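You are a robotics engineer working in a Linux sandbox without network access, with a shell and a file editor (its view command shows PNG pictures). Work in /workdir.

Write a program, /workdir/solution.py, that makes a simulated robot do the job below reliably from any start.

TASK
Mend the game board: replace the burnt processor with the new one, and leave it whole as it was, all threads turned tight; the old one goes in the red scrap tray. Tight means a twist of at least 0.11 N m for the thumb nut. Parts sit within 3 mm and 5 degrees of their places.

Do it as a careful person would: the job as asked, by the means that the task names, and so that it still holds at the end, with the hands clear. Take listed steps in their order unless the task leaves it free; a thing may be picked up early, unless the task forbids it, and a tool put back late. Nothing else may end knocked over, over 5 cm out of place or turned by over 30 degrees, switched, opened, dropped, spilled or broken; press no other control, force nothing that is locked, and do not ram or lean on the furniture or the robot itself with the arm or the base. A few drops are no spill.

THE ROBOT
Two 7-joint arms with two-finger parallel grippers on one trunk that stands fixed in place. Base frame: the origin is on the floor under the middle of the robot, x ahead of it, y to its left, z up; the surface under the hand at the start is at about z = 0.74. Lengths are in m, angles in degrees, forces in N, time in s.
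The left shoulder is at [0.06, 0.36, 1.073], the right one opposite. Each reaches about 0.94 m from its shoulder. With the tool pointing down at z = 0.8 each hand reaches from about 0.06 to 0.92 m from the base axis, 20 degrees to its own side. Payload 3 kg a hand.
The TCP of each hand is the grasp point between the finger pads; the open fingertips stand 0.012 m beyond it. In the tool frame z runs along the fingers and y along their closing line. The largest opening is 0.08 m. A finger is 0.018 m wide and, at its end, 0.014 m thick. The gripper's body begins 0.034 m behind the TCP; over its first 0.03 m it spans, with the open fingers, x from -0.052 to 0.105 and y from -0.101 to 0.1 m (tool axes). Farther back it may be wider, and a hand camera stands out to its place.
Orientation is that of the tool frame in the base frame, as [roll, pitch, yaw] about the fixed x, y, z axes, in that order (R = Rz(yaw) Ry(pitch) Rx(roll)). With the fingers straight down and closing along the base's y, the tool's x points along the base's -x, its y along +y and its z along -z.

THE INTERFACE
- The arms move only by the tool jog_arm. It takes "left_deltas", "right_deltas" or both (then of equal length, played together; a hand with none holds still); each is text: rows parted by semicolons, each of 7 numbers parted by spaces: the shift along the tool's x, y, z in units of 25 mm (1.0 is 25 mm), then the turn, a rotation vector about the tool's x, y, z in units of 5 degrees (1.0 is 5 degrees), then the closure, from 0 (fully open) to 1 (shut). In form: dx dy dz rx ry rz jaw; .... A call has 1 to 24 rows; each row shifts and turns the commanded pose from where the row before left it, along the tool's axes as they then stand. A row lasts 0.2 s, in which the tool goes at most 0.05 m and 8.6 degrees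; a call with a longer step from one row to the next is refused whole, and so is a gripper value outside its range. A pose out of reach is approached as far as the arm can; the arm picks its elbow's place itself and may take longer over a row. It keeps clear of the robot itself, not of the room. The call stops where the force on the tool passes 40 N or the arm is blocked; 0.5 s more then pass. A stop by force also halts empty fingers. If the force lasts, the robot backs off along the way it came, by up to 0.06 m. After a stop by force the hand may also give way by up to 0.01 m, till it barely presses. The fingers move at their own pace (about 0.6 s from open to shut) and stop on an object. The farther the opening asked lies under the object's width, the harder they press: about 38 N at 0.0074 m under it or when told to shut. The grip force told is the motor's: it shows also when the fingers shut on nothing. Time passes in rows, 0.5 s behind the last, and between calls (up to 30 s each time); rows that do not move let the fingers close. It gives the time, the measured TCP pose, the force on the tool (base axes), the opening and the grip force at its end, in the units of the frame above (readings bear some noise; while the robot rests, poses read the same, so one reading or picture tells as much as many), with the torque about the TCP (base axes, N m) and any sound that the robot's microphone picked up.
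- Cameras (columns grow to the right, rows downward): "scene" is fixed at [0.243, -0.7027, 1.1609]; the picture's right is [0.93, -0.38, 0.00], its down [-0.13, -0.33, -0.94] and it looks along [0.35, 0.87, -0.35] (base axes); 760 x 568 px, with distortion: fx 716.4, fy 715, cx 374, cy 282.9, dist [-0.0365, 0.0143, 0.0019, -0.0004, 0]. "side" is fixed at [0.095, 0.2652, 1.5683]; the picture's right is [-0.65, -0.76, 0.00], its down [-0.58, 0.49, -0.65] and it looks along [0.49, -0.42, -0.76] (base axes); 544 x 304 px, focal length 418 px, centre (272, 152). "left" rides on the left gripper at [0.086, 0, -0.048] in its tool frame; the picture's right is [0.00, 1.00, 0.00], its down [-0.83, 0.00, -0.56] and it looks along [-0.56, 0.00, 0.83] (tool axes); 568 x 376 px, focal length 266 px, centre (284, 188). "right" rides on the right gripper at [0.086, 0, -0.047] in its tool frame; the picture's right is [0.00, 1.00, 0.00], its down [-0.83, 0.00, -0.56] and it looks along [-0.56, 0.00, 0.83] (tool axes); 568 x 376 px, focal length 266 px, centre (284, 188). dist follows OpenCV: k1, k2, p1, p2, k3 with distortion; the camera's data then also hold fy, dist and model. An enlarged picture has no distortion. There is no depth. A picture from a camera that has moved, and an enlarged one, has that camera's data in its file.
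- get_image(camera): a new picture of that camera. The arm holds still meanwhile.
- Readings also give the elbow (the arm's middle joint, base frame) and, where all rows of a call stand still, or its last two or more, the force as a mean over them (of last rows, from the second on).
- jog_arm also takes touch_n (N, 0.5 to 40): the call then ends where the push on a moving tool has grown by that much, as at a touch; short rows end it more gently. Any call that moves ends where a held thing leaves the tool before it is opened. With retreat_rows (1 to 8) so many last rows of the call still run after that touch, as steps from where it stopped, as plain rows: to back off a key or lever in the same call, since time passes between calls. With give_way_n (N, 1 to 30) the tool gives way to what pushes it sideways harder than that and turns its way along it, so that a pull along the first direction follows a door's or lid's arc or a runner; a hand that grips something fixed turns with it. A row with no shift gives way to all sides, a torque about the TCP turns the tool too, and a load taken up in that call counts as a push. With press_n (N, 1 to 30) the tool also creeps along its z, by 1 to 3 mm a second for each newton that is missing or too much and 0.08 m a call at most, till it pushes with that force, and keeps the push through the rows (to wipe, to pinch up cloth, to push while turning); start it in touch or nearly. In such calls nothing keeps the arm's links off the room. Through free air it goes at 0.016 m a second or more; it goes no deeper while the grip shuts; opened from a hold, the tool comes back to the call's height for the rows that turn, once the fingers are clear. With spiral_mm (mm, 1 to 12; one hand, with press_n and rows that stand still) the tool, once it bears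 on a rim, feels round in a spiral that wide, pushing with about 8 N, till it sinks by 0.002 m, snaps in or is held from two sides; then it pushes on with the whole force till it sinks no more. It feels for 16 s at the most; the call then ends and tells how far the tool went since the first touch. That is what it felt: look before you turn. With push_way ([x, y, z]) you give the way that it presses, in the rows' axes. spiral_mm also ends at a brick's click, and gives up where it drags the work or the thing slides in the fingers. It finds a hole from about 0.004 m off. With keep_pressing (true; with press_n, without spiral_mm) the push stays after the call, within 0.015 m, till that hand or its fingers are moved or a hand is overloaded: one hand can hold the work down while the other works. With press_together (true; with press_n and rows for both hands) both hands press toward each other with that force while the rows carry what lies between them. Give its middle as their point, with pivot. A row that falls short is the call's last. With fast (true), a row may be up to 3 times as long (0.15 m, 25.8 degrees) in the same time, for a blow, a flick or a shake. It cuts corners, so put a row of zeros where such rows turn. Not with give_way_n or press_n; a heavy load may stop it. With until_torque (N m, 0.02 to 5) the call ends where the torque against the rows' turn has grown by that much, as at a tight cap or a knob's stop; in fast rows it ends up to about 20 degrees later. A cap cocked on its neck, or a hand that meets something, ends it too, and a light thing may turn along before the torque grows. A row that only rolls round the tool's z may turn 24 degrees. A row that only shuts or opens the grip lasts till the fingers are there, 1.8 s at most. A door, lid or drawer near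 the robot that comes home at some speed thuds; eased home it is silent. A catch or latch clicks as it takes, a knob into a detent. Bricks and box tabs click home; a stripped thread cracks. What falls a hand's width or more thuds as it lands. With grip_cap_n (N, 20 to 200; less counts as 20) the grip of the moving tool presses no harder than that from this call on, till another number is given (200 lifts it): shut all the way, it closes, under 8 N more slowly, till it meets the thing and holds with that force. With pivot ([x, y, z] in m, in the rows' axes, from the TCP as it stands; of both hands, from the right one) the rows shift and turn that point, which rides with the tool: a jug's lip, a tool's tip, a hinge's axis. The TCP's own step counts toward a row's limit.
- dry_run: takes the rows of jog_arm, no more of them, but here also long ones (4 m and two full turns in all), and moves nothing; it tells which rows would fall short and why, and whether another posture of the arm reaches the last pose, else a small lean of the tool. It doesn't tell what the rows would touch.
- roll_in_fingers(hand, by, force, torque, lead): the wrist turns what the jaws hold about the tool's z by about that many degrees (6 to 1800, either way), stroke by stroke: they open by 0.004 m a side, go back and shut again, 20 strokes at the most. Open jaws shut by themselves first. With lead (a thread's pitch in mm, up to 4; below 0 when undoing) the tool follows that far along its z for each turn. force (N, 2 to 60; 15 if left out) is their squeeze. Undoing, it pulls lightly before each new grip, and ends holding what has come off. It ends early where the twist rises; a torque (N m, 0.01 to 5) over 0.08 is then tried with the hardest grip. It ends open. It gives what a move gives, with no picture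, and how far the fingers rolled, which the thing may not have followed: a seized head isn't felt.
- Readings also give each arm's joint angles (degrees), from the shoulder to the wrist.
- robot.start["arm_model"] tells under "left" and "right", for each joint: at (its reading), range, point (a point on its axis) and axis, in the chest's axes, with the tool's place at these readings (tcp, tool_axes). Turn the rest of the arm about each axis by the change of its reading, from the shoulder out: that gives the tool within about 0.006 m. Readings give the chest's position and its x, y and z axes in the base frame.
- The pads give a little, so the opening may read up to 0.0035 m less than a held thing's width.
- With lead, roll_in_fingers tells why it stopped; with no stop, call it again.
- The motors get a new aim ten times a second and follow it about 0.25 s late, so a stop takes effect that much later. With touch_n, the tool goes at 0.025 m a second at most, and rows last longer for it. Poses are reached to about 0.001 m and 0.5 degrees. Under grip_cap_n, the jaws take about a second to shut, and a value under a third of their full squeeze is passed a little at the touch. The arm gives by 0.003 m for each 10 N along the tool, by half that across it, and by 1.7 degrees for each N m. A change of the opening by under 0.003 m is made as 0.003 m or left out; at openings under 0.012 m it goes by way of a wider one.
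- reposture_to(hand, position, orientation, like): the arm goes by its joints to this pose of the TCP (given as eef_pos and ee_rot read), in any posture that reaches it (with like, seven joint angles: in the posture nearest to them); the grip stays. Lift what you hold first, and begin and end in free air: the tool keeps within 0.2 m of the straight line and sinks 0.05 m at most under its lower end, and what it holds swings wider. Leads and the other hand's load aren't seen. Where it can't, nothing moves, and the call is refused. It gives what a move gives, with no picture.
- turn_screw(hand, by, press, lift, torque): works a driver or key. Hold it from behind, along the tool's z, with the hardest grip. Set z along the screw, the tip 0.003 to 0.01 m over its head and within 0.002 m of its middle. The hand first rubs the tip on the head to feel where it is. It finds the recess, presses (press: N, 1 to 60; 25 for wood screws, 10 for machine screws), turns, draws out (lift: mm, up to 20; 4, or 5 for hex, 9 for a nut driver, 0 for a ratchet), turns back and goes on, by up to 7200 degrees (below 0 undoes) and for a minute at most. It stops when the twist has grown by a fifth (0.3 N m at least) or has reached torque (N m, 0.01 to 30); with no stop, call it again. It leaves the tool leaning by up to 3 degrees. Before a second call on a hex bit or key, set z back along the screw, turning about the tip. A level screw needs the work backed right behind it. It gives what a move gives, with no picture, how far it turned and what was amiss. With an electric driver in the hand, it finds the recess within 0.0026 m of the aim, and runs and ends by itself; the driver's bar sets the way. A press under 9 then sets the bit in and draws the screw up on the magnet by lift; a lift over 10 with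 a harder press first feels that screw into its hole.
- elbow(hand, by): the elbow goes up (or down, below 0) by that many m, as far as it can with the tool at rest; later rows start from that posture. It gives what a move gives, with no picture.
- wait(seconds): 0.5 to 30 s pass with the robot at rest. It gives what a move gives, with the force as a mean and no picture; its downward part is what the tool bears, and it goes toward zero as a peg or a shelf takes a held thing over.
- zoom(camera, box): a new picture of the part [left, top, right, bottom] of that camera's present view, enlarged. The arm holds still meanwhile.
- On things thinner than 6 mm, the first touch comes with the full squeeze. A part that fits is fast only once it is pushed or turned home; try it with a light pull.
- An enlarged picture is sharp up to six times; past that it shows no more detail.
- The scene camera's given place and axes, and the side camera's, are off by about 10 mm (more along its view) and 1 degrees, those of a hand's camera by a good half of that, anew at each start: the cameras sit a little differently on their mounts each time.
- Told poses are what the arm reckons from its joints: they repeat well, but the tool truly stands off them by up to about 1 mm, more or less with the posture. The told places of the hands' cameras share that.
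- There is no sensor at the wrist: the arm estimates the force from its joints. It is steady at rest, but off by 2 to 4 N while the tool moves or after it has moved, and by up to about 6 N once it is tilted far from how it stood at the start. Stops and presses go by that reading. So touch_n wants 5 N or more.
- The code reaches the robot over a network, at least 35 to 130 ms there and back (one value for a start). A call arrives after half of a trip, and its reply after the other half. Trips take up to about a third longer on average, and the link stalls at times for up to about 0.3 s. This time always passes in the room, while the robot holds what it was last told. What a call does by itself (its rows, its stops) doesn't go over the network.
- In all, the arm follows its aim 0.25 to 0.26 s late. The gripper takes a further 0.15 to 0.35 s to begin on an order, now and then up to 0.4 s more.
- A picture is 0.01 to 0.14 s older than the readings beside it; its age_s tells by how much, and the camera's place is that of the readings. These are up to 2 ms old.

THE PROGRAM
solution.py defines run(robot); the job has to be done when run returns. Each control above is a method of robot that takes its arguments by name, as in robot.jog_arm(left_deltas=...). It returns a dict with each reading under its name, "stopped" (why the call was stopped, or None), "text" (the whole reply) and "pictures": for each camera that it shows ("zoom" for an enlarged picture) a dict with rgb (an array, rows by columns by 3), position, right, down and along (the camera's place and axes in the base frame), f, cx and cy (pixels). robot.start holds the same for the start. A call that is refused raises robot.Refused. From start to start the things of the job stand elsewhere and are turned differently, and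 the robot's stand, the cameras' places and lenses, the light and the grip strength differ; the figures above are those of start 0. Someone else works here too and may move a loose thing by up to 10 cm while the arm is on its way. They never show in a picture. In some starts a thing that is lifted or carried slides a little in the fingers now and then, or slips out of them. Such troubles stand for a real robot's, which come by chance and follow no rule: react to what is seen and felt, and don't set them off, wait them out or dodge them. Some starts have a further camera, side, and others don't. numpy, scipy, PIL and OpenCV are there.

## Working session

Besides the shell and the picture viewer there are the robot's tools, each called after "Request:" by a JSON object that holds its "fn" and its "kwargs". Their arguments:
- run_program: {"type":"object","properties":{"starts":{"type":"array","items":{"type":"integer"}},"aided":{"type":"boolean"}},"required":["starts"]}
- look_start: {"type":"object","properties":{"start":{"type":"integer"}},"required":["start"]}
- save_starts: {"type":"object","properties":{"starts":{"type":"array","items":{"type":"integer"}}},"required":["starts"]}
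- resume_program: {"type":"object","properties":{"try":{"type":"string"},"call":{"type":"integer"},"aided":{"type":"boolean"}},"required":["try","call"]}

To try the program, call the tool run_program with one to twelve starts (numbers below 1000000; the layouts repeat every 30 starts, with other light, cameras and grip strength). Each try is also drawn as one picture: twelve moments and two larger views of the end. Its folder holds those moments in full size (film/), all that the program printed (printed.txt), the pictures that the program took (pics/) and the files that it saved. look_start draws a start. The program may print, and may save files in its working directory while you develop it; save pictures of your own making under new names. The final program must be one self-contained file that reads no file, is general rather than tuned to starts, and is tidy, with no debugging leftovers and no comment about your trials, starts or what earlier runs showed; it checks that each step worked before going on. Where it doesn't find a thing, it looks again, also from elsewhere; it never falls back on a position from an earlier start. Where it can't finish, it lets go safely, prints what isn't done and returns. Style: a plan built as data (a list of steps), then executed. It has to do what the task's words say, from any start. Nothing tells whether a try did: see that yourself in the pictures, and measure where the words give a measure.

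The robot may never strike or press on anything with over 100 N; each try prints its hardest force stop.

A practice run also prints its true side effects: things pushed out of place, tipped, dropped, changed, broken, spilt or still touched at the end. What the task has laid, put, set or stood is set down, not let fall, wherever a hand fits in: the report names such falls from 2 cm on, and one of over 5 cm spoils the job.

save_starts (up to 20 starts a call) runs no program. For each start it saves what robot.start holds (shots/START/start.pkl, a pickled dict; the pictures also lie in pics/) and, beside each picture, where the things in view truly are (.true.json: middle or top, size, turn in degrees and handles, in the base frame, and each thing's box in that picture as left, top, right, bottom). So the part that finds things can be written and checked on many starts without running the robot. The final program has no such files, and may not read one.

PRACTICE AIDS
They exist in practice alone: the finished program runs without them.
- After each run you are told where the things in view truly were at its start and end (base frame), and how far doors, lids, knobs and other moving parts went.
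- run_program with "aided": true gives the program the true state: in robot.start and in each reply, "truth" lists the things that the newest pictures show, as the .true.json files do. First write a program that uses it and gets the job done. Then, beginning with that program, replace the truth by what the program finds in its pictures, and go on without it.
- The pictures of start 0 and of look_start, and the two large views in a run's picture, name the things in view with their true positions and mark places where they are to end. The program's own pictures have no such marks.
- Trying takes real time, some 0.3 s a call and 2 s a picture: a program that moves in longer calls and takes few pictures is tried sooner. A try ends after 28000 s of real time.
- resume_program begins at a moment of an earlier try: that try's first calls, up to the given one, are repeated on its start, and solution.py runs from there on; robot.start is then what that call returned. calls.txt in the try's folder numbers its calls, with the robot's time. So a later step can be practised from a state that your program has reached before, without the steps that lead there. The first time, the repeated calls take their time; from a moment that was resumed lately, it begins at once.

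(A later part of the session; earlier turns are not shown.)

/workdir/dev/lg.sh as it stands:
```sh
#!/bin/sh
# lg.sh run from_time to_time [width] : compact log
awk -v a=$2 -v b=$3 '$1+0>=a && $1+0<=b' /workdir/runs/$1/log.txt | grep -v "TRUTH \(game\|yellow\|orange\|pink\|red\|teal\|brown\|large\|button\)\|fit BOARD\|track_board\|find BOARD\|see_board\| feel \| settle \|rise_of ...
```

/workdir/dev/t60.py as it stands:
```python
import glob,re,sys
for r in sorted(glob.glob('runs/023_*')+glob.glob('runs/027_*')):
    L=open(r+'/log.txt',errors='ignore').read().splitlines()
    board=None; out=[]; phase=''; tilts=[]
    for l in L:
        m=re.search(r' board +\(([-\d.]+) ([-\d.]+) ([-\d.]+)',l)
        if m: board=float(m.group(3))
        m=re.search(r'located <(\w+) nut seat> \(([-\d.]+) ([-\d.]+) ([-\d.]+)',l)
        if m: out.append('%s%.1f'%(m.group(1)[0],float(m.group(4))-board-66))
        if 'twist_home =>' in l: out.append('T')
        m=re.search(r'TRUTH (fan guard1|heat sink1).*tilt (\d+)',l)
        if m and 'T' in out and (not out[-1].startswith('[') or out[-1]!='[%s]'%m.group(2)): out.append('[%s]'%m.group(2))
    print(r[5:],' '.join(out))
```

Request:
{"fn": "run_program", "kwargs": {"starts": [182,175,105,112,141,118], "aided": true}}

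```text
start 182: the program ran to its end; ended at 858 s after 546 calls; force stops 0; side effects: none; picture: runs/028_start182/film.png
truly, at the start (base frame, m): game board middle [0.517, 0.113, 0.776], turned -56.0 degrees; heat sink middle [0.506, 0.129, 0.775], turned -56.0 degrees; cooling fan middle [0.506, 0.129, 0.792], turned -56.0 degrees; fan guard middle [0.506, 0.129, 0.803], turned -56.0 degrees; new processor middle [0.548, -0.216, 0.756], turned -111.0 degrees; thumb nut middle [0.478, 0.135, 0.811], turned -56.0 degrees; thumb nut middle [0.534, 0.124, 0.811], turned -56.0 degrees; burnt processor middle [0.506, 0.129, 0.761], turned -56.0 degrees; game scrap top [0.565, 0.336, 0.744], turned -100.0 degrees; red scrap tray middle [0.565, 0.336, 0.755], turned -100.0 degrees; pink spares tray middle [0.548, -0.216, 0.755], turned -111.0 degrees; yellow cloth middle [0.589, 0.537, 0.756], its own corners [[0.565, 0.605, 0.741], [0.514, 0.522, 0.741], [0.644, 0.417, 0.741], [0.684, 0.595, 0.741]], 34% lying open; game board leaflet middle [0.837, 0.139, 0.873], turned -86.0 degrees
truly, at the end (base frame, m): game board middle [0.515, 0.113, 0.776], turned -55.0 degrees; heat sink middle [0.504, 0.13, 0.775], turned -55.0 degrees; cooling fan middle [0.504, 0.13, 0.792], turned -55.0 degrees; fan guard middle [0.503, 0.129, 0.802], turned -55.0 degrees; new processor middle [0.504, 0.129, 0.761], turned -56.0 degrees; thumb nut middle [0.476, 0.134, 0.811], turned -145.0 degrees; thumb nut middle [0.532, 0.124, 0.811], turned 63.0 degrees; burnt processor middle [0.564, 0.336, 0.748], turned -102.0 degrees; game scrap top [0.565, 0.336, 0.744], turned -100.0 degrees; orange t-shirt middle [0.599, -0.48, 0.77], its own corners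 (two of the hem, then the upper outer ends) [[0.521, -0.459, 0.742], [0.588, -0.509, 0.745], [0.586, -0.565, 0.741], [0.543, -0.391, 0.741]], the middle of its top edge [0.696, -0.505, 0.749], 18% lying open; yellow cloth middle [0.589, 0.537, 0.756], its own corners [[0.565, 0.605, 0.741], [0.514, 0.522, 0.741], [0.644, 0.417, 0.741], [0.684, 0.595, 0.741]], 34% lying open; red scrap tray middle [0.565, 0.336, 0.755], turned -100.0 degrees; pink spares tray middle [0.548, -0.216, 0.755], turned -111.0 degrees
truly, parts that move: brown mailer right inner wall turns from 90 (shut) to 0 (open) degrees: 0 at the start, 0 to 0 on the way, 0 at the end
  trouble: (forced, left)
  trouble: (forced, left)
  trouble: (forced, left)
The board is mended.
sim time 858, calls 546

start 175: the program ran to its end; ended at 1220 s after 793 calls; force stops 0; side effects: none; picture: runs/028_start175/film.png
truly, at the start (base frame, m): game board middle [0.488, -0.122, 0.776], turned -32.0 degrees; heat sink middle [0.471, -0.112, 0.775], turned -32.0 degrees; cooling fan middle [0.471, -0.112, 0.792], turned -32.0 degrees; fan guard middle [0.471, -0.112, 0.803], turned -32.0 degrees; new processor middle [0.605, -0.356, 0.756], turned -85.0 degrees; thumb nut middle [0.443, -0.118, 0.811], turned -32.0 degrees; thumb nut middle [0.499, -0.106, 0.811], turned -32.0 degrees; game scrap top [0.601, 0.23, 0.744], turned -94.0 degrees; pink spares tray middle [0.605, -0.356, 0.755], turned -85.0 degrees; red scrap tray middle [0.601, 0.23, 0.755], turned -94.0 degrees; orange t-shirt middle [0.649, -0.58, 0.77], its own corners (two of the hem, then the upper outer ends) [[0.571, -0.559, 0.742], [0.638, -0.609, 0.745], [0.636, -0.665, 0.741], [0.593, -0.491,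 0.741]], the middle of its top edge [0.746, -0.605, 0.749], 18% lying open; game board leaflet middle [0.857, -0.098, 0.873], turned -79.0 degrees; dust washer middle [0.9, -0.152, 1.307], turned -90.0 degrees
truly, at the end (base frame, m): game board middle [0.484, -0.123, 0.776], turned -31.0 degrees; heat sink middle [0.467, -0.112, 0.775], turned -31.0 degrees; cooling fan middle [0.466, -0.112, 0.792], turned -31.0 degrees; fan guard middle [0.466, -0.112, 0.802], turned -31.0 degrees; new processor middle [0.466, -0.112, 0.761], turned -31.0 degrees; thumb nut middle [0.439, -0.119, 0.811], turned 70.0 degrees; thumb nut middle [0.494, -0.106, 0.811], turned 140.0 degrees; burnt processor middle [0.603, 0.232, 0.748], turned -66.0 degrees; game scrap top [0.601, 0.23, 0.744], turned -94.0 degrees; orange t-shirt middle [0.649, -0.58, 0.77], its own corners (two of the hem, then the upper outer ends) [[0.571, -0.559, 0.742], [0.638, -0.609, 0.745], [0.636, -0.665, 0.741], [0.593, -0.491, 0.741]], the middle of its top edge [0.746, -0.605, 0.749], 18% lying open; yellow cloth middle [0.639, 0.437, 0.756], its own corners [[0.615, 0.505, 0.741], [0.564, 0.422, 0.741], [0.694, 0.317, 0.741], [0.734, 0.495, 0.741]], 34% lying open; teal handheld middle [0.57, 0.61, 0.749], turned 0.0 degrees; pink spares tray middle [0.605, -0.356, 0.755], turned -85.0 degrees; brown mailer right inner wall middle [0.426, 0.67, 0.741], turned to 0.0 degrees (shut 90.0, open 0.0); brown mailer right back ear middle [0.51, 0.743, 0.741], turned to 0.0 degrees (shut 90.0, open 0.0); brown mailer right lid wing middle [0.597, 0.754, 0.741], turned to 0.0 degrees (shut 90.0, open 0.0)
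truly, parts that move: brown mailer right inner wall turns from 90 (shut) to 0 (open) degrees: 0 at the start, 0 to 0 on the way, 0 at the end; brown mailer right back ear turns from 90 (shut) to 0 (open) degrees: 0 at the start, 0 to 0 on the way, 0 at the end; brown mailer right lid wing turns from 90 (shut) to 0 (open) degrees: 0 at the start, 0 to 0 on the way, 0 at the end; brown mailer right wall top turns from 90 (shut) to 0 (open) degrees: 0 at the start, 0 to 0 on the way, 0 at the end; brown mailer right outer wall turns from 90 (shut) to 0 (open) degrees: -0 at the start, -0 to -0 on the way, -0 at the end
  trouble: the first nut isn't on its thread
  trouble: the first nut doesn't come free
  trouble: the first nut doesn't come free
  trouble: the second nut isn't on its thread
  trouble: the second nut doesn't come free
  trouble: (forced, right)
  trouble: (forced, right)
  trouble: (forced, right)
  trouble: the first nut doesn't come free
  trouble: the first nut doesn't come free
The board is mended.
sim time 1220, calls 793

start 105: the program ran to its end; ended at 1427 s after 1586 calls; force stops 0; side effects: game nut1 on the floor; picture: runs/028_start105/film.png
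truly, at the start (base frame, m): game board middle [0.729, 0.084, 0.776], turned -79.0 degrees; heat sink middle [0.726, 0.104, 0.775], turned -79.0 degrees; cooling fan middle [0.725, 0.104, 0.792], turned -79.0 degrees; fan guard middle [0.725, 0.104, 0.803], turned -79.0 degrees; new processor middle [0.707, -0.226, 0.756], turned -62.0 degrees; thumb nut middle [0.702, 0.12, 0.811], turned -79.0 degrees; thumb nut middle [0.749, 0.088, 0.811], turned -79.0 degrees; burnt processor middle [0.726, 0.104, 0.761], turned -79.0 degrees; game scrap top [0.722, 0.294, 0.744], turned -62.0 degrees; pink spares tray middle [0.707, -0.226, 0.755], turned -62.0 degrees; red scrap tray middle [0.722, 0.294, 0.755], turned -62.0 degrees; game board leaflet middle [0.952, -0.078, 0.873], turned -86.0 degrees; orange t-shirt middle [0.749, -0.48, 0.77], its own corners (two of the hem, then the upper outer ends) [[0.671, -0.459, 0.742], [0.738, -0.509, 0.745], [0.736, -0.565, 0.741], [0.693, -0.391, 0.741]], the middle of its top edge [0.846, -0.505, 0.749], 18% lying open; yellow cloth middle [0.739, 0.537, 0.756], its own corners [[0.715, 0.605, 0.741], [0.664, 0.522, 0.741], [0.794, 0.417, 0.741], [0.834, 0.595, 0.741]], 34% lying open
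truly, at the end (base frame, m): game board middle [0.73, 0.085, 0.776], turned -79.0 degrees; heat sink middle [0.726, 0.104, 0.775], turned -79.0 degrees; cooling fan middle [0.725, 0.104, 0.792], turned -79.0 degrees; fan guard middle [0.725, 0.104, 0.803], turned -79.0 degrees; new processor middle [0.707, -0.226, 0.756], turned -62.0 degrees; thumb nut middle [0.565, 0.114, 0.745], turned -148.0 degrees; thumb nut middle [0.335, 0.384, 0.005], turned -12.0 degrees; burnt processor middle [0.726, 0.104, 0.761], turned -79.0 degrees; game scrap top [0.722, 0.294, 0.744], turned -62.0 degrees; orange t-shirt middle [0.749, -0.48, 0.77], its own corners (two of the hem, then the upper outer ends) [[0.671, -0.459, 0.742], [0.738, -0.509, 0.745], [0.736, -0.565, 0.741], [0.693, -0.391, 0.741]], the middle of its top edge [0.846, -0.505, 0.749], 18% lying open; yellow cloth middle [0.739, 0.537, 0.756], its own corners [[0.715, 0.605, 0.741], [0.664, 0.522, 0.741], [0.794, 0.417, 0.741], [0.834, 0.595, 0.741]], 34% lying open; teal handheld middle [0.67, 0.71, 0.749], turned 0.0 degrees; brown mailer right inner wall middle [0.526, 0.77, 0.741], turned to 0.0 degrees (shut 90.0, open 0.0); red scrap tray middle [0.722, 0.294, 0.755], turned -62.0 degrees; brown mailer right outer wall middle [0.526, 0.835, 0.741], turned to -0.0 degrees (shut 90.0, open 0.0); pink spares tray middle [0.707, -0.226, 0.755], turned -62.0 degrees
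truly, parts that move: brown mailer right inner wall turns from 90 (shut) to 0 (open) degrees: 0 at the start, 0 to 0 on the way, 0 at the end; brown mailer right wall top turns from 90 (shut) to 0 (open) degrees: 0 at the start, 0 to 0 on the way, 0 at the end; brown mailer right front ear turns from 90 (shut) to 0 (open) degrees: -0 at the start, -0 to -0 on the way, -0 at the end; brown mailer right outer wall turns from 90 (shut) to 0 (open) degrees: -0 at the start, -0 to -0 on the way, -0 at the end; brown mailer right back ear turns from 90 (shut) to 0 (open) degrees: 0 at the start, 0 to 0 on the way, 0 at the end
  trouble: the second nut is nowhere to be seen
  trouble: the second nut is nowhere to be seen
  trouble: the second nut is nowhere to be seen
  trouble: the second nut is nowhere to be seen
  trouble: the second nut is nowhere to be seen
  trouble: the second nut is nowhere to be seen
  trouble: the second nut is nowhere to be seen
Not done: take off the second nut; take off the fan guard; take off the fan; take off the heat sink; put the burnt processor in the scrap tray; put in the new processor; put on the heat sink; put on the fan; put on the fan guard; run the first nut down loosely, which keeps the cooler level; screw the second nut tight; screw the first nut tight; make sure that the second nut is still tight; take the hands away
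sim time 1427, calls 1586

start 112: the program ran to its end; ended at 937 s after 565 calls; force stops 0; side effects: none; picture: runs/028_start112/film.png
truly, at the start (base frame, m): game board middle [0.588, -0.091, 0.776], turned -101.0 degrees; heat sink middle [0.592, -0.071, 0.775], turned -101.0 degrees; cooling fan middle [0.592, -0.071, 0.792], turned -101.0 degrees; fan guard middle [0.592, -0.071, 0.803], turned -101.0 degrees; new processor middle [0.604, -0.29, 0.756], turned -87.0 degrees; thumb nut middle [0.577, -0.048, 0.811], turned -101.0 degrees; thumb nut middle [0.608, -0.095, 0.811], turned -101.0 degrees; burnt processor middle [0.592, -0.071, 0.761], turned -101.0 degrees; game scrap top [0.594, 0.192, 0.744], turned -74.0 degrees; pink spares tray middle [0.604, -0.29, 0.755], turned -87.0 degrees; red scrap tray middle [0.594, 0.192, 0.755], turned -74.0 degrees; orange t-shirt middle [0.649, -0.58, 0.77], its own corners (two of the hem, then the upper outer ends) [[0.571, -0.559, 0.742], [0.638, -0.609, 0.745], [0.636, -0.665, 0.741], [0.593, -0.491, 0.741]], the middle of its top edge [0.746, -0.605, 0.749], 18% lying open; large orange button middle [0.898, -0.35, 1.309], turned -90.0 degrees; large green button middle [0.898, -0.294, 1.309], turned -90.0 degrees; yellow cloth middle [0.639, 0.437, 0.756], its own corners [[0.615, 0.505, 0.741], [0.564, 0.422, 0.741], [0.694, 0.317, 0.741], [0.734, 0.495, 0.741]], 34% lying open; game board leaflet middle [0.868, -0.164, 0.873], turned -82.0 degrees
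truly, at the end (base frame, m): game board middle [0.586, -0.091, 0.776], turned -101.0 degrees; heat sink middle [0.59, -0.071, 0.774], turned -101.0 degrees; cooling fan middle [0.589, -0.071, 0.792], turned -101.0 degrees; fan guard middle [0.589, -0.071, 0.802], turned -101.0 degrees; new processor middle [0.59, -0.071, 0.761], turned -101.0 degrees; thumb nut middle [0.574, -0.048, 0.811], turned -57.0 degrees; thumb nut middle [0.606, -0.095, 0.811], turned 7.0 degrees; burnt processor middle [0.596, 0.192, 0.748], turned -78.0 degrees; game scrap top [0.594, 0.192, 0.744], turned -74.0 degrees; orange t-shirt middle [0.649, -0.58, 0.77], its own corners (two of the hem, then the upper outer ends) [[0.571, -0.559, 0.742], [0.638, -0.609, 0.745], [0.636, -0.665, 0.741], [0.593, -0.491, 0.741]], the middle of its top edge [0.746, -0.605, 0.749], 18% lying open; yellow cloth middle [0.639, 0.437, 0.756], its own corners [[0.615, 0.505, 0.741], [0.564, 0.422, 0.741], [0.694, 0.317, 0.741], [0.734, 0.495, 0.741]], 34% lying open; teal handheld middle [0.57, 0.61, 0.749], turned 0.0 degrees; pink spares tray middle [0.604, -0.29, 0.755], turned -87.0 degrees; red scrap tray middle [0.594, 0.192, 0.755], turned -74.0 degrees; brown mailer tuck flap middle [0.677, 0.86, 0.741], turned to -0.0 degrees (shut 90.0, open 0.0)
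truly, parts that move: brown mailer right inner wall turns from 90 (shut) to 0 (open) degrees: 0 at the start, 0 to 0 on the way, 0 at the end; brown mailer right back ear turns from 90 (shut) to 0 (open) degrees: 0 at the start, 0 to 0 on the way, 0 at the end; brown mailer right lid wing turns from 90 (shut) to 0 (open) degrees: 0 at the start, 0 to 0 on the way, 0 at the end; brown mailer right wall top turns from 90 (shut) to 0 (open) degrees: 0 at the start, 0 to 0 on the way, 0 at the end; brown mailer right outer wall turns from 90 (shut) to 0 (open) degrees: -0 at the start, -0 to -0 on the way, -0 at the end; brown mailer tuck flap turns from 90 (shut) to 0 (open) degrees: -0 at the start, -0 to -0 on the way, -0 at the end
  trouble: the grip missed the heat sink
  trouble: (forced, right)
  trouble: (forced, right)
  trouble: (forced, right)
The board is mended.
sim time 937, calls 565

start 141: the program ran to its end; ended at 871 s after 530 calls; force stops 0; side effects: none; picture: runs/028_start141/film.png
truly, at the start (base frame, m): game board middle [0.457, -0.155, 0.776], turned -93.0 degrees; heat sink middle [0.458, -0.135, 0.775], turned -93.0 degrees; cooling fan middle [0.458, -0.135, 0.792], turned -93.0 degrees; fan guard middle [0.458, -0.135, 0.803], turned -93.0 degrees; new processor middle [0.545, -0.406, 0.756], turned -58.0 degrees; thumb nut middle [0.44, -0.114, 0.811], turned -93.0 degrees; thumb nut middle [0.477, -0.157, 0.811], turned -93.0 degrees; burnt processor middle [0.458, -0.135, 0.761], turned -93.0 degrees; game scrap top [0.553, 0.116, 0.744], turned -78.0 degrees; red scrap tray middle [0.553, 0.116, 0.755], turned -78.0 degrees; pink spares tray middle [0.545, -0.406, 0.755], turned -58.0 degrees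; game board leaflet middle [0.739, -0.238, 0.873], turned -88.0 degrees; yellow cloth middle [0.589, 0.387, 0.756], its own corners [[0.565, 0.455, 0.741], [0.514, 0.372, 0.741], [0.644, 0.267, 0.741], [0.684, 0.445, 0.741]], 34% lying open; orange t-shirt middle [0.599, -0.63, 0.77], its own corners (two of the hem, then the upper outer ends) [[0.521, -0.609, 0.742], [0.588, -0.659, 0.745], [0.586, -0.715, 0.741], [0.543, -0.541, 0.741]], the middle of its top edge [0.696, -0.655, 0.749], 18% lying open
truly, at the end (base frame, m): game board middle [0.456, -0.157, 0.776], turned -93.0 degrees; heat sink middle [0.457, -0.136, 0.775], turned -93.0 degrees; cooling fan middle [0.457, -0.136, 0.792], turned -93.0 degrees; fan guard middle [0.456, -0.136, 0.802], turned -93.0 degrees; new processor middle [0.456, -0.136, 0.761], turned -93.0 degrees; thumb nut middle [0.438, -0.116, 0.811], turned -144.0 degrees; thumb nut middle [0.476, -0.158, 0.811], turned 144.0 degrees; burnt processor middle [0.553, 0.117, 0.748], turned -78.0 degrees; game scrap top [0.553, 0.116, 0.744], turned -78.0 degrees; orange t-shirt middle [0.599, -0.63, 0.77], its own corners (two of the hem, then the upper outer ends) [[0.521, -0.609, 0.742], [0.588, -0.659, 0.745], [0.586, -0.715, 0.741], [0.543, -0.541, 0.741]], the middle of its top edge [0.696, -0.655, 0.749], 18% lying open; teal handheld middle [0.52, 0.56, 0.749], turned 0.0 degrees; yellow cloth middle [0.589, 0.387, 0.756], its own corners [[0.565, 0.455, 0.741], [0.514, 0.372, 0.741], [0.644, 0.267, 0.741], [0.684, 0.445, 0.741]], 34% lying open; pink spares tray middle [0.545, -0.406, 0.755], turned -58.0 degrees; brown mailer right lid wing middle [0.547, 0.704, 0.741], turned to 0.0 degrees (shut 90.0, open 0.0); brown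 mailer right back ear middle [0.46, 0.693, 0.741], turned to 0.0 degrees (shut 90.0, open 0.0); brown mailer right inner wall middle [0.376, 0.619, 0.741], turned to 0.0 degrees (shut 90.0, open 0.0)
truly, parts that move: brown mailer right lid wing turns from 90 (shut) to 0 (open) degrees: 0 at the start, 0 to 0 on the way, 0 at the end; brown mailer right back ear turns from 90 (shut) to 0 (open) degrees: 0 at the start, 0 to 0 on the way, 0 at the end; brown mailer right inner wall turns from 90 (shut) to 0 (open) degrees: 0 at the start, 0 to 0 on the way, 0 at the end; brown mailer right outer wall turns from 90 (shut) to 0 (open) degrees: -0 at the start, -0 to -0 on the way, -0 at the end; brown mailer lid turns from 90 (shut) to 0 (open) degrees: -0 at the start, -0 to -0 on the way, -0 at the end
The board is mended.
sim time 871, calls 530

start 118: the program ran to its end; ended at 913 s after 555 calls; force stops 0; side effects: none; picture: runs/028_start118/film.png
truly, at the start (base frame, m): game board middle [0.618, 0.107, 0.776], turned -73.0 degrees; heat sink middle [0.612, 0.126, 0.775], turned -73.0 degrees; cooling fan middle [0.612, 0.126, 0.792], turned -73.0 degrees; fan guard middle [0.612, 0.127, 0.803], turned -73.0 degrees; new processor middle [0.606, -0.267, 0.756], turned -114.0 degrees; thumb nut middle [0.587, 0.14, 0.811], turned -73.0 degrees; thumb nut middle [0.637, 0.113, 0.811], turned -73.0 degrees; burnt processor middle [0.612, 0.126, 0.761], turned -73.0 degrees; game scrap top [0.591, 0.356, 0.744], turned -85.0 degrees; red scrap tray middle [0.591, 0.356, 0.755], turned -85.0 degrees; pink spares tray middle [0.606, -0.267, 0.755], turned -114.0 degrees; yellow cloth middle [0.639, 0.537, 0.756], its own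 corners [[0.615, 0.605, 0.741], [0.564, 0.522, 0.741], [0.694, 0.417, 0.741], [0.734, 0.595, 0.741]], 34% lying open; game board leaflet middle [0.89, -0.077, 0.873], turned -104.0 degrees; orange t-shirt middle [0.649, -0.48, 0.77], its own corners (two of the hem, then the upper outer ends) [[0.571, -0.459, 0.742], [0.638, -0.509, 0.745], [0.636, -0.565, 0.741], [0.593, -0.391, 0.741]], the middle of its top edge [0.746, -0.505, 0.749], 18% lying open
truly, at the end (base frame, m): game board middle [0.618, 0.108, 0.776], turned -73.0 degrees; heat sink middle [0.612, 0.126, 0.775], turned -73.0 degrees; cooling fan middle [0.613, 0.127, 0.792], turned -73.0 degrees; fan guard middle [0.612, 0.126, 0.802], turned -73.0 degrees; new processor middle [0.612, 0.127, 0.761], turned -73.0 degrees; thumb nut middle [0.587, 0.14, 0.811], turned -180.0 degrees; thumb nut middle [0.637, 0.113, 0.811], turned 4.0 degrees; burnt processor middle [0.593, 0.354, 0.748], turned -84.0 degrees; game scrap top [0.591, 0.356, 0.744], turned -85.0 degrees; orange t-shirt middle [0.649, -0.48, 0.77], its own corners (two of the hem, then the upper outer ends) [[0.571, -0.459, 0.742], [0.638, -0.509, 0.745], [0.636, -0.565, 0.741], [0.593, -0.391, 0.741]], the middle of its top edge [0.746, -0.505, 0.749], 18% lying open; yellow cloth middle [0.639, 0.537, 0.756], its own corners [[0.615, 0.605, 0.741], [0.564, 0.522, 0.741], [0.694, 0.417, 0.741], [0.734, 0.595, 0.741]], 34% lying open; red scrap tray middle [0.591, 0.356, 0.755], turned -85.0 degrees; pink spares tray middle [0.606, -0.267, 0.755], turned -114.0 degrees
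truly, parts that move: brown mailer right inner wall turns from 90 (shut) to 0 (open) degrees: 0 at the start, 0 to 0 on the way, 0 at the end; brown mailer right wall top turns from 90 (shut) to 0 (open) degrees: 0 at the start, 0 to 0 on the way, 0 at the end; brown mailer right outer wall turns from 90 (shut) to 0 (open) degrees: -0 at the start, -0 to -0 on the way, -0 at the end
  trouble: (forced, left)
  trouble: (forced, left)
  trouble: (forced, left)
  trouble: the first nut has shifted in the fingers
The board is mended.
sim time 913, calls 555
```

```bash
cd /workdir; grep -a "!! " runs/028_start175/log.txt | cut -c1-140; sed -i 's/runs\/028_\*/XX/; s/glob.glob(.runs\/023_\*.)+glob.glob(.runs\/027_\*.)/glob.glob("runs\/"+sys.argv[1]+"_*")/' dev/t60.py; python3 dev/t60.py 028 | cut -c1-220
```

```text
 136.5   82     !! rise_of Trouble the first nut isn't on its thread
 136.5   82   !! unscrew Trouble the first nut isn't on its thread
 136.5   82 !! bring Trouble the first nut isn't on its thread
 165.3  106     !! lift Trouble the first nut doesn't come free
 165.3  106   !! pick Trouble the first nut doesn't come free
 165.3  106 !! bring Trouble the first nut doesn't come free
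 203.9  143     !! lift Trouble the first nut doesn't come free
 203.9  143   !! pick Trouble the first nut doesn't come free
 203.9  143 !! bring Trouble the first nut doesn't come free
 387.8  240     !! rise_of Trouble the second nut isn't on its thread
 387.8  240   !! unscrew Trouble the second nut isn't on its thread
 387.8  240 !! bring Trouble the second nut isn't on its thread
 420.2  267     !! lift Trouble the second nut doesn't come free
 420.2  267   !! pick Trouble the second nut doesn't come free
 420.2  267 !! bring Trouble the second nut doesn't come free
 735.2  468 !! bring Trouble (forced, right)
 737.5  472 !! bring Trouble (forced, right)
 739.8  476 !! bring Trouble (forced, right)
 890.0  591       !! lift Trouble the first nut doesn't come free
 890.0  591     !! pick Trouble the first nut doesn't come free
 890.0  591   !! bring Trouble the first nut doesn't come free
 890.0  591 !! run_down Trouble the first nut doesn't come free
 924.0  621       !! lift Trouble the first nut doesn't come free
 924.0  621     !! pick Trouble the first nut doesn't come free
 924.0  621   !! bring Trouble the first nut doesn't come free
 924.0  621 !! run_down Trouble the first nut doesn't come free
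028_start105 f-0.1 f1.9 f3.4 s-0.1 s1.9 s3.4
028_start112 f0.5 f2.6 f3.6 s0.1 s2.2 s3.8 f4.8 f2.7 f0.6 s4.3 s2.2 s0.2 T [0] f0.5 T [0] s0.0 T
028_start118 f0.2 f2.1 f3.7 s-0.1 s2.0 s3.5 f4.0 f1.9 f0.8 s3.7 s1.7 s-0.4 T f0.7 [0] f0.0 T s-0.3 T
028_start141 f-0.2 f1.8 f3.9 s-0.1 s1.8 s3.5 f3.8 f1.9 f0.8 s4.0 s1.9 s-0.1 T [1] f0.8 [0] f-0.1 T s-0.5 T
028_start175 f0.0 f1.9 f3.9 s0.0 s2.0 s3.6 f3.8 f1.9 f0.8 s3.9 s2.0 s-0.2 T [1] f0.9 [0] f-0.2 T [0] s-0.2 T
028_start182 f-0.1 f2.1 f3.6 s0.0 s2.1 s3.6 f3.9 f1.6 f0.6 s3.7 s1.6 s-0.4 T [1] f0.5 [0] f-0.3 T [0] s-0.3 T
```

```bash
cd /workdir; dev/lg.sh 028_start175 20 200 200 | grep -v POSTURE | grep -v "\. [lr] n[0-9]*  " | grep -v "leaflet_foot\|guesses\|look_for\|spot_board" | head -110
```

```text
  34.9  20  board (470.5 -111.8 740.0 y57.4 t0.0) mount [-2.93  1.7  -2.95  0.49  0.49  0.38]
  46.5  29 free 227
  46.5  29 bring first nut mat
  46.5  29  locate right <first nut seat>
  46.5  29  see_seated right <first nut seat>
  50.4  32  board (470.6 -112.2 740.1 y57.4 t0.0)
  50.4  33  fit NUT [view33] (443.0 -118.3 806.1 y57.4 t0.0) => (443.0 -118.3 806.1 y57.4 t0.0) 0.51
  50.4  33  fit NUT [view33] (443.0 -118.3 808.1 y57.4 t0.0) => (443.0 -118.3 806.1 y57.4 t0.0) 0.48
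  50.4  33  fit NUT [view33] (443.0 -118.3 810.1 y57.4 t0.0) => (443.0 -118.3 809.5 y57.4 t0.0) 0.21
  50.4  33  see_seated => True
  50.4  33  located <first nut seat> (443.0 -118.3 806.1 y57.4 t0.0)
  50.4  33  unscrew right <first nut seat>
  50.4  33  straddle right <first nut seat> 0.0001 1
  55.7  36  . r n5 {t6} -> [443.3, -117.6, 819.5] w28.1 g0 F[0.3, -0.3, 1.3] j7 73 
  58.2  39  settled [-0.16 -0.24 -0.63] yaw 0.04 tilt 0.14
  58.2  39  stroke right <first nut seat> 262.9000
  64.7  40  . r n24 cap -> [442.7, -118.2, 819.9] w28.3 g0 F[2.8, -1.2, 0.6] j7 72 
  64.7  40  stroke right <first nut seat> 262.9000
  71.1  41  . r n24 cap -> [443.0, -118.9, 819.7] w28.2 g0 F[0.8, -0.1, -0.2] j7 72 
  71.1  41  stroke right <first nut seat> 262.9000
  77.7  42  . r n24 cap -> [442.9, -118.5, 820.0] w28.2 g0 F[1.4, -1.3, 0.2] j7 72 
  77.7  42  stroke right <first nut seat> 262.9000
  84.4  43  . r n24 cap -> [442.9, -118.0, 819.9] w28.2 g0 F[0.9, -0.8, -0.1] j7 73 
  84.4  43  locate right <first nut seat>
  84.4  43  see_seated right <first nut seat>
  88.1  47  TRUTH cooling fan1 [470, -112, 792] yaw 58 tilt 0
  88.1  47  TRUTH fan guard1 [470, -112, 803] yaw 58 tilt 0
  88.1  47  TRUTH thumb nut1 [443, -118, 813] yaw 20 tilt 0
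  88.1  47  TRUTH thumb nut2 [498, -106, 811] yaw 58 tilt 0
  88.1  47  board (470.3 -112.5 740.2 y57.6 t0.0)
  88.1  48  fit NUT [view48] (442.7 -118.7 806.2 y57.6 t0.0) => (442.7 -118.7 808.1 y57.6 t0.0) 0.61
  88.1  48  fit NUT [view48] (442.7 -118.7 808.2 y57.6 t0.0) => (442.7 -118.7 808.1 y57.6 t0.0) 0.61
  88.1  48  fit NUT [view48] (442.7 -118.7 810.2 y57.6 t0.0) => (442.7 -118.7 808.1 y57.6 t0.0) 0.60
  88.1  48  see_seated => True
  88.1  48  located <first nut seat> (442.7 -118.7 808.1 y57.6 t0.0)
  88.1  48  straddle right <first nut seat> 0.0020 1
  92.4  50  . r n5 {t6} -> [443.2, -118.2, 822.8] w28.2 g0 F[2.2, 0.7, 1.7] j7 74 
  96.7  55  settled [-0.13 -0.44 -0.14] yaw -0.03 tilt 0.10
  96.7  55  stroke right <first nut seat> 262.9000
 103.1  56  . r n24 cap -> [442.4, -118.7, 822.4] w28.2 g0 F[0.0, -1.8, -0.2] j7 74 
 103.1  56  stroke right <first nut seat> 262.9000
 109.8  57  . r n24 cap -> [442.6, -118.9, 822.9] w28.3 g0 F[0.9, -1.0, -0.7] j7 73 
 109.8  57  stroke right <first nut seat> 262.9000
 116.3  58  . r n24 cap -> [442.5, -117.9, 822.9] w28.2 g0 F[-0.6, -2.3, -0.2] j7 73 
 116.3  58  locate right <first nut seat>
 116.3  58  see_seated right <first nut seat>
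 120.1  62  TRUTH thumb nut1 [443, -118, 815] yaw 109 tilt 0
 120.1  62  board (470.1 -112.5 740.1 y57.7 t0.0)
 120.1  63  fit NUT [view63] (442.5 -118.8 806.1 y57.7 t0.0) => (442.5 -118.8 809.8 y57.7 t0.0) 0.50
 120.1  63  fit NUT [view63] (442.5 -118.8 808.1 y57.7 t0.0) => (442.5 -118.8 809.8 y57.7 t0.0) 0.49
 120.1  63  fit NUT [view63] (442.5 -118.8 810.1 y57.7 t0.0) => (442.5 -118.8 809.8 y57.7 t0.0) 0.49
 120.1  63  see_seated => False
 120.1  63  trace right <first nut seat>
 122.3  66  board (470.0 -112.5 740.1 y57.7 t0.0)
 126.4  70  fit NUT [view70] (445.1 -118.8 806.2 y-0.2 t1.4) => (445.2 -118.8 806.1 y-0.2 t1.3) 0.89
 126.4  70  fit NUT [view70] (445.0 -118.8 806.2 y-0.4 t0.9) => (445.1 -118.8 806.2 y-0.4 t0.9) 0.88
 126.4  70  fit NUT [view70] (445.2 -118.8 806.1 y0.2 t1.4) => (445.3 -118.8 806.0 y0.2 t1.4) 0.91
 126.4  70  fit NUT [view70] (445.0 -118.8 806.3 y-0.1 t0.9) => (445.1 -118.8 806.2 y-0.1 t0.9) 0.91
 126.4  70  fit NUT [view70] (445.5 -118.8 805.8 y0.2 t2.1) => (445.6 -118.8 805.7 y0.2 t2.0) 0.91
 126.4  70  fit NUT [view70] (445.4 -118.7 805.9 y-0.2 t2.0) => (445.4 -118.8 805.8 y-0.2 t1.8) 0.89
 126.4  70  fit NUT [view70] (445.2 -118.7 806.1 y-0.5 t1.6) => (445.2 -118.7 806.1 y-0.5 t1.5) 0.90
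 126.4  70  fit NUT [view70] (445.5 -118.7 805.6 y0.0 t1.1) => (445.5 -118.8 805.6 y0.0 t1.1) 0.89
 126.4  70  fit NUT [view70] (445.6 -118.8 805.4 y0.2 t1.0) => (445.6 -118.8 805.4 y0.2 t1.1) 0.88
 126.4  70  fit NUT [view70] (445.8 -119.2 805.4 y0.4 t3.1) => (445.8 -119.1 805.4 y0.4 t2.8) 0.86
 126.4  70  fit NUT [view70] (449.8 -116.7 800.7 y1.5 t11.6) => (449.8 -116.8 800.6 y1.5 t11.2) 0.65
 126.4  70  fit NUT [view70] (445.4 -118.6 805.8 y-0.8 t2.2) => (445.4 -118.6 805.8 y-0.8 t2.0) 0.88
 126.4  70  fit NUT [view70] (445.9 -118.8 805.1 y0.1 t1.4) => (445.9 -118.8 805.2 y0.1 t1.4) 0.88
 126.4  70  fit NUT [view70] (445.6 -119.2 805.5 y0.9 t2.6) => (445.6 -119.1 805.5 y0.9 t2.2) 0.88
 126.4  70  fit NUT [view70] (445.1 -118.6 806.1 y-1.2 t1.5) => (445.1 -118.6 806.0 y-1.3 t1.3) 0.89
 126.4  70  fit NUT [view70] (443.3 -118.9 819.8 y-173.2 t167.7) => (443.3 -118.9 819.8 y-174.1 t167.8) 0.56
 126.4  70  fit NUT [view70] (443.3 -118.9 819.8 y-49.9 t167.3) => (443.3 -118.9 819.9 y-50.1 t167.5) 0.58
 126.4  70  fit NUT [view70] (443.2 -118.9 819.9 y62.3 t167.2) => (443.2 -118.9 820.0 y62.2 t167.5) 0.54
 126.4  70  fit NUT [view70] (463.5 -117.5 791.4 y-1.1 t162.6) => (463.5 -117.5 791.4 y-0.7 t162.6) 0.41
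 126.4  70  fit NUT [view70] (443.7 -118.8 819.2 y176.1 t167.6) => (443.8 -118.9 819.2 y176.6 t167.6) 0.57
 126.4  70  fit NUT [view70] (463.3 -118.0 791.7 y21.9 t163.6) => (463.3 -118.0 791.6 y21.7 t163.6) 0.38
 126.4  70  fit NUT [view70] (443.3 -118.9 819.8 y-167.1 t167.5) => (443.3 -118.9 819.8 y-168.3 t167.5) 0.59
 126.4  70  fit NUT [view70] (461.9 -118.0 793.8 y25.1 t163.4) => (462.0 -118.0 793.6 y24.9 t163.4) 0.33
 126.4  70  fit NUT [view70] (462.4 -117.6 793.0 y-2.2 t163.4) => (462.6 -117.6 792.8 y-1.5 t163.4) 0.41
 126.4  70  fit NUT [view70] (452.6 -118.3 806.0 y34.2 t159.2) => (452.7 -118.3 805.9 y34.0 t159.3) 0.47
 126.4  70  fit NUT [view70] (443.9 -118.9 819.0 y-172.6 t167.9) => (443.8 -118.9 819.1 y-173.8 t167.9) 0.57
 126.4  70  fit NUT [view70] (452.2 -118.4 806.6 y-62.0 t159.8) => (452.2 -118.4 806.6 y-61.9 t159.8) 0.48
 126.4  70  fit NUT [view70] (444.9 -106.0 814.9 y-7.1 t149.5) => (445.0 -106.0 814.9 y-7.0 t149.4) 0.33
 126.4  70  fit NUT [view70] (435.7 -115.7 815.7 y3.7 t91.7) => (435.7 -115.7 815.7 y3.7 t91.7) 0.50
 126.4  70  fit NUT [view70] (434.0 -107.7 830.9 y51.9 t171.3) => (434.0 -107.7 830.9 y51.0 t171.4) 0.34
 126.4  70  inspect right <first nut loose> (445.0 -118.8 806.3 y-0.1 t0.9)
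 129.9  74  fit NUT [view74] (443.3 -119.4 807.7 y1.3 t0.9) => (443.4 -119.5 807.6 y1.3 t0.9) 0.96
 129.9  74  fit NUT [view74] (443.6 -119.8 807.2 y0.1 t0.9) => (443.6 -119.8 807.1 y0.1 t0.8) 0.93
 129.9  74  fit NUT [view74] (452.6 -125.7 798.6 y-6.8 t28.1) => (452.6 -125.6 798.5 y-6.7 t28.0) 0.74
 129.9  74  fit NUT [view74] (443.4 -119.4 807.6 y0.6 t1.2) => (443.4 -119.5 807.5 y0.6 t1.0) 0.92
 129.9  74  fit NUT [view74] (443.6 -119.6 807.4 y0.6 t1.2) => (443.6 -119.6 807.3 y0.6 t1.1) 0.91
 129.9  74  fit NUT [view74] (455.2 -124.0 795.7 y-1.6 t27.5) => (455.3 -124.0 795.7 y-1.6 t27.7) 0.66
 129.9  74  fit NUT [view74] (442.2 -119.0 820.8 y121.0 t169.1) => (442.2 -119.1 820.7 y120.0 t169.2) 0.61
 129.9  74  fit NUT [view74] (442.0 -118.9 821.1 y2.7 t168.6) => (442.0 -119.0 821.0 y2.8 t168.8) 0.65
 129.9  74  fit NUT [view74] (448.7 -122.4 808.3 y13.9 t150.2) => (448.6 -122.3 808.3 y15.1 t150.5) 0.57
 129.9  74  fit NUT [view74] (442.2 -119.0 820.8 y-113.3 t169.0) => (442.2 -119.1 820.7 y-115.2 t169.2) 0.61
 129.9  74  fit NUT [view74] (442.0 -118.9 821.0 y113.1 t169.0) => (442.1 -119.0 820.8 y112.5 t169.1) 0.62
 129.9  74  fit NUT [view74] (449.0 -122.4 807.9 y28.3 t152.5) => (449.0 -122.4 807.8 y28.0 t152.5) 0.52
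 133.2  78  fit NUT [view78] (442.9 -118.3 809.3 y2.7 t1.7) => (442.9 -118.2 809.2 y2.7 t1.6) 0.92
 133.2  78  fit NUT [view78] (442.8 -118.2 809.3 y1.6 t2.1) => (442.8 -118.1 809.2 y1.6 t2.0) 0.93
 133.2  78  fit NUT [view78] (443.0 -118.2 809.2 y-2.6 t2.0) => (442.9 -118.2 809.1 y-2.7 t1.8) 0.95
 133.2  78  fit NUT [view78] (443.8 -105.8 797.3 y-1.7 t27.0) => (443.8 -105.7 797.3 y-1.8 t27.2) 0.68
 133.2  78  fit NUT [view78] (439.5 -102.4 793.0 y2.1 t31.5) => (439.5 -102.4 792.9 y2.1 t31.3) 0.66
 133.2  78  fit NUT [view78] (443.1 -102.1 793.1 y-2.7 t31.3) => (443.1 -102.1 793.0 y-2.7 t31.2) 0.63
 133.2  78  fit NUT [view78] (442.9 -117.4 818.8 y-7.9 t151.6) => (442.9 -117.4 818.9 y-8.1 t151.6) 0.27
 133.2  78  fit NUT [view78] (442.4 -112.8 810.8 y40.6 t155.9) => (442.3 -112.6 810.7 y41.2 t155.6) 0.52
 133.2  78  fit NUT [view78] (442.4 -114.6 814.1 y-3.1 t146.4) => (442.5 -114.7 814.1 y-3.1 t146.4) 0.28
 133.2  78  fit NUT [view78] (443.0 -120.2 823.1 y108.8 t168.3) => (443.0 -120.2 823.3 y115.1 t168.5) 0.61
 133.2  78  fit NUT [view78] (443.0 -120.0 822.9 y8.7 t168.6) => (443.0 -120.0 823.0 y9.4 t168.6) 0.62
 133.2  78  fit NUT [view78] (442.1 -110.2 806.7 y34.9 t154.8) => (442.1 -110.2 806.6 y35.1 t154.8) 0.47
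 136.5  82  fit NUT [view82] (441.5 -118.7 808.2 y-0.0 t0.7) => (441.4 -118.7 808.2 y-0.0 t0.8) 0.89
```

```bash
cd /workdir; sed -n 1,150p src/20_vision.py
```

```text
# --------------------------------------------------------------------------
# Vision
# --------------------------------------------------------------------------

def slack(xy, z, tilt, yaw):
    """How far a fit may move a part (mm and degrees, one sigma)."""
    return np.r_[np.array([xy, xy, z]) * MM, np.radians([tilt, tilt, yaw])]


LEVEL = slack(20, 0.01, 0.01, 20)
LOOSE = slack(20, 20, 20, 20)
MOUNT_SLACK = slack(6, 6, 0.7, 0.7)


def camera_axes(picture):
    return Rotation.from_matrix(np.column_stack([picture[k] for k in ("right", "down", "along")]))


class View:
    """A hand camera's picture, anchored on the tool's reading and corrected for the camera's mount."""

    def __init__(self, picture, tcp, offset, mount):
        self.rgb = np.asarray(picture["rgb"], np.float32)
        self.blurred = {}
        self.f = float(picture["f"])
        self.centre = np.array([picture["cx"], picture["cy"]]) - 0.5
        axes = camera_axes(picture)
        self.told = pose_of(tcp + axes.apply(offset), axes.as_rotvec())
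        self.mount = mount

    @property
    def pose(self):
        return self.told @ self.mount

    def reds(self):
        """The same view with all that is reddish in plain red, and the rest in black."""
        view = copy.copy(self)
        smooth = cv2.GaussianBlur(self.rgb, (0, 0), 1)
        view.rgb = (smooth[..., :1] > 1.08 * smooth[..., 1:2] + 4) * np.float32([255, 0, 0])
        view.blurred = {}
        return view

    def project(self, points):
        """Pixels and depths of points in the base frame."""
        local = apply(np.linalg.inv(self.pose), points)
        depth = np.maximum(local[..., 2], 1e-3)
        return self.centre + self.f * local[..., :2] / depth[..., None], depth

    def shows(self, pixels, margin=1):
        rows, columns = self.rgb.shape[:2]
        return ((pixels >= margin) & (pixels <= (columns - 1 - margin, rows - 1 - margin))).all(-1)

    def colours(self, pixels, blur=1):
        if blur not in self.blurred:
            self.blurred[blur] = cv2.GaussianBlur(self.rgb, (0, 0), 0.8 * blur)
        pixels = np.clip(pixels, -9, 9999).astype(np.float32)
        return cv2.remap(self.blurred[blur], pixels[..., 0], pixels[..., 1], cv2.INTER_LINEAR,
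                         borderMode=cv2.BORDER_REPLICATE)

    def from_above(self, centre, half, z, cell):
        """The level plane at z as a map (rows along x, columns along y), and what is seen of it."""
        count = 2 * math.ceil(half / cell) + 1
        steps = ((np.arange(2 * count) + 0.5) / 2 - count / 2) * cell
        x, y = np.meshgrid(centre[0] + steps, centre[1] + steps, indexing="ij")
        pixels, _ = self.project(np.dstack([x, y, np.full_like(x, z)]))
        colours = cv2.resize(self.colours(pixels), (count, count), interpolation=cv2.INTER_AREA)
        return colours, self.shows(pixels)[::2, ::2]

    def match(self, shape, pose, span):
        """Look across each edge of the shape, span metres each way, for that edge in the picture."""
        camera = self.pose
        shown, steps, _ = shape.seen_from(camera[:3, 3], pose)
        points, tones = apply(pose, shape.points[shown]), shape.tones[shown]
        pixels, depth = self.project(points)
        normal = unit((self.project(points + steps)[0] - pixels)[:, ::-1] * (-1, 1))
        pitch = self.f / depth
        reach = np.clip(span * pitch, 1.5, 30)
        stride = 0.5 if reach.max() < 8 else 1.0
        count = math.ceil(reach.max() / stride) + 2
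        offsets = np.arange(-count, count + 1) * stride
        blur = max(1, round(np.median(reach) / 3.5))
        strip = self.colours(pixels[:, None] + offsets[:, None] * normal[:, None], blur)
        fall = (strip[:, :-2] - strip[:, 2:]) * blur / (2 * stride)
        strength = np.where(tones.any(1)[:, None], (fall * tones[:, None]).sum(2), np.linalg.norm(fall, axis=2))
        before, here, after = strength[:, :-2], strength[:, 1:-1], strength[:, 2:]
        ratio = offsets[2:-2] / reach[:, None]
        peaks = (here >= before) & (here > after) & (here > 2.5) & (np.abs(ratio) <= 1)
        merit = peaks * np.sqrt(np.maximum(here, 0)) * (1.01 - 0.7 * ratio ** 2)
        best = np.arange(len(points)), merit.argmax(1)
        bend = np.minimum(before[best] - 2 * here[best] + after[best], -1e-6)
        miss = offsets[2:-2][best[1]] + stride * 0.5 * (before[best] - after[best]) / bend
        seen = self.shows(pixels, 2)
        found = seen & (merit[best] > 0) & ~(shape.fine[shown] & (span > 1.6 * MM))
        slope = np.c_[normal, -((pixels - self.centre) * normal).sum(1) / self.f] * pitch[:, None]
        local = apply(np.linalg.inv(camera), points)
        push = slope @ camera[:3, :3].T @ pose[:3, :3]
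        motion = np.c_[push, np.cross(shape.points[shown], push), -slope, -np.cross(local, slope)]
        return Match(seen, found, np.where(found, miss, 0.0), reach, pitch, motion)


@dataclass
class Match:
    """Per edge point: how the picture's edge lies against the model's."""
    seen: np.ndarray
    found: np.ndarray
    miss: np.ndarray      # pixels
    reach: np.ndarray     # pixels
    pitch: np.ndarray     # pixels per metre
    motion: np.ndarray    # pixels per motion of the part (6) and of the camera (6)


def fit(shape, pose, views, free=LEVEL, spans=(3, 2, 1.2, 0.7, 0.5), calibrate=False):
    """Move the shape onto its edges.  Returns its pose and the share of edges that agree.

    With calibrate, the mount of the views' camera is fitted too.
    """
    start = pose
    stiffness = 1 / np.r_[free, MOUNT_SLACK if calibrate else np.full(6, 1e-7)] ** 2
    for span in spans:
        matches = [view.match(shape, pose, span * MM) for view in views]
        motion = np.vstack([m.motion[m.found] for m in matches])
        miss = np.concatenate([m.miss[m.found] for m in matches])
        limit = np.concatenate([m.reach[m.found] for m in matches])
        drift = np.r_[twist_of(between(start, pose)), twist_of(views[0].mount) * calibrate]
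        step = np.zeros(12)
        for tighten in (1.0, 0.7, 0.5, 0.4):
            weight = 1 / (1 + ((miss - motion @ step) / (tighten * limit)) ** 2) ** 2 / limit ** 2
            step = np.linalg.solve(motion.T @ (weight[:, None] * motion) + np.diag(stiffness),
                                   motion.T @ (weight * miss) - stiffness * drift)
        pose = pose @ pose_of(step[:3], step[3:6])
        if calibrate:
            for view in views:
                view.mount = view.mount @ pose_of(step[6:9], step[9:])
    return pose, agreement(shape, pose, views)


def agreement(shape, pose, views):
    """Share of the shape's edges that the pictures show where the pose puts them."""
    good = seen = 0
    for view in views:
        m = view.match(shape, pose, 1.0 * MM)
        good += (m.found & (np.abs(m.miss) < np.maximum(0.6, 0.3 * MM * m.pitch))).sum()
        seen += max(m.seen.sum(), 0.4 * len(m.seen))
    return good / seen


def edge_layers(colours, seen, tone):
    """Two maps that hold the direction of the edges of one tone, whatever their contrast."""
```

```bash
cd /workdir; cat dev/lib.py; for r in runs/023_* runs/027_* runs/028_*; do echo "$r $(grep -a -B3 'see_seated =>' $r/log.txt | grep -a 'fit NUT' | awk '{n=$2; s=$NF; if (s>m[n]) m[n]=s} END {min=9; for (k in m) if (m[k]<min) min=m[k]; print min}')"; done | tr '\n' ';' | sed 's/runs\///g'
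```

```text
import pickle,sys,time,glob,json
def load(p): return pickle.load(open(p,'rb'))
def use(*files):
    g=sys._getframe(1).f_globals
    for f in files: exec(compile(open('/workdir/'+f).read(),f,'exec'),g)
def overlay(view,shape,pose,k=2,span=1.0):
    import cv2,numpy as np
    im=cv2.resize(view.rgb[:,:,::-1].astype(np.uint8),None,fx=k,fy=k,interpolation=cv2.INTER_CUBIC)
    sh=shape.seen_from(view.pose[:3,3],pose)[0]; px,_=view.project(shape.points[sh]@pose[:3,:3].T+pose[:3,3]); m=view.match(shape,pose,span*.001)
    for p,f,mi,pi in zip(px,m.found,m.miss,m.pitch):
        c=(0,255,0) if f and abs(mi)<max(.6,.0003*pi) else (0,160,255) if f else (0,0,255)
        if abs(p).max()<3000: cv2.circle(im,(int(((p[0]+.5)*k-.5)*16),int(((p[1]+.5)*k-.5)*16)),14,c,-1,cv2.LINE_AA,4)
    return im
def thing(tr,name): return [t for t in tr if t['name']==name]
import numpy as np
from scipy.spatial.transform import Rotation
OFF=np.array([[0,1,0],[-.8264,0,-.5631],[-.5631,0,.8264]])@np.array([.0857,0,-.0478])
def tool(d):
    r=d['read']; side=d['side']; T=np.eye(4); T[:3,:3]=Rotation.from_euler('xyz',r[side+'_ee_rot'],degrees=True).as_matrix(); T[:3,3]=r[side+'_eef_pos']; return T
def runview(run,n,G):
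    """View number n of a dev run"""
    from PIL import Image
    k,d=[(k,v) for k,v in enumerate(load(f'/workdir/runs/{run}/views.pkl')) if v['n']==n][0]
    fs=sorted((int(f.split('/')[-1].split('_')[0]),f) for f in glob.glob(f'/workdir/runs/{run}/pics/*.png'))
    f=[f for i,f in fs if i][k]
    v=G['View'].__new__(G['View']); v.rgb=np.asarray(Image.open(f).convert('RGB'),np.float32); v.blurred={}
    v.f,v.centre,v.told,v.mount=d['f'],d['centre'],d['told'],d['mount']; v.truth=d['truth']; v.tcp=d['tcp']; v.d=d
    return v
def sheet(ims,cols,out='/tmp/v/a.png',w=None):
    import cv2
    if w: ims=[cv2.resize(i,(w,int(i.shape[0]*w/i.shape[1])),interpolation=cv2.INTER_AREA) for i in ims]
    h=max(i.shape[0] for i in ims); W=max(i.shape[1] for i in ims)
    ims=[np.pad(i,((0,h-i.shape[0]),(0,W-i.shape[1]),(0,0))) for i in ims]
    while len(ims)%cols: ims.append(ims[0]*0)
    cv2.imwrite(out,np.vstack([np.hstack(ims[i:i+cols]) for i in range(0,len(ims),cols)]))
SRC=tuple('src/'+f for f in ('00_head.py','10_shapes.py','20_vision.py','25_boxes.py','30_arm.py','35_parts.py','40_bench.py','45_job.py'))
np.set_printoptions(precision=2,suppress=True,linewidth=170)
import re
def logfits(run,shape,pat=None):
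    """(view number, start pose numbers, end pose numbers, share, context line) of the fits in a log"""
    out=[]; ctx=''
    for l in open(f'/workdir/runs/{run}/log.txt'):
        m=re.search(r' (examine|check_hold|nut_height) (left|right)',l)
        if m: ctx=l.strip()
        m=re.search(r'fit %s \[view(\d+)\] \((.*?)\) => \((.*?)\) ([\d.]+)'%shape,l)
        if m and (pat is None or re.search(pat,ctx)):
            num=lambda s:[float(x.lstrip('yt')) for x in s.split()]
            out.append((int(m[1]),num(m[2]),num(m[3]),float(m[4]),ctx))
    return out
def drops(pat='014_*'):
    return [(f.split('/')[-2],d) for f in sorted(glob.glob(f'/workdir/runs/{pat}/drops.pkl')) for d in load(f)]
023_start105 0.93;023_start110 0.88;023_start112 0.89;023_start113 0.61;023_start114 0.91;023_start115 0.92;023_start116 0.91;023_start117 0.95;023_start118 0.92;023_start119 0.93;023_start120 0.93;023_start121 0.88;027_start171 0.93;027_start175 0.92;027_start180 0.92;027_start181 0.95;027_start182 0.95;027_start190 0.95;027_start191 0.92;027_start201 0.95;028_start105 0.95;028_start112 0.85;028_start118 0.88;028_start141 0.92;028_start175 0.48;028_start182 0.91;
```

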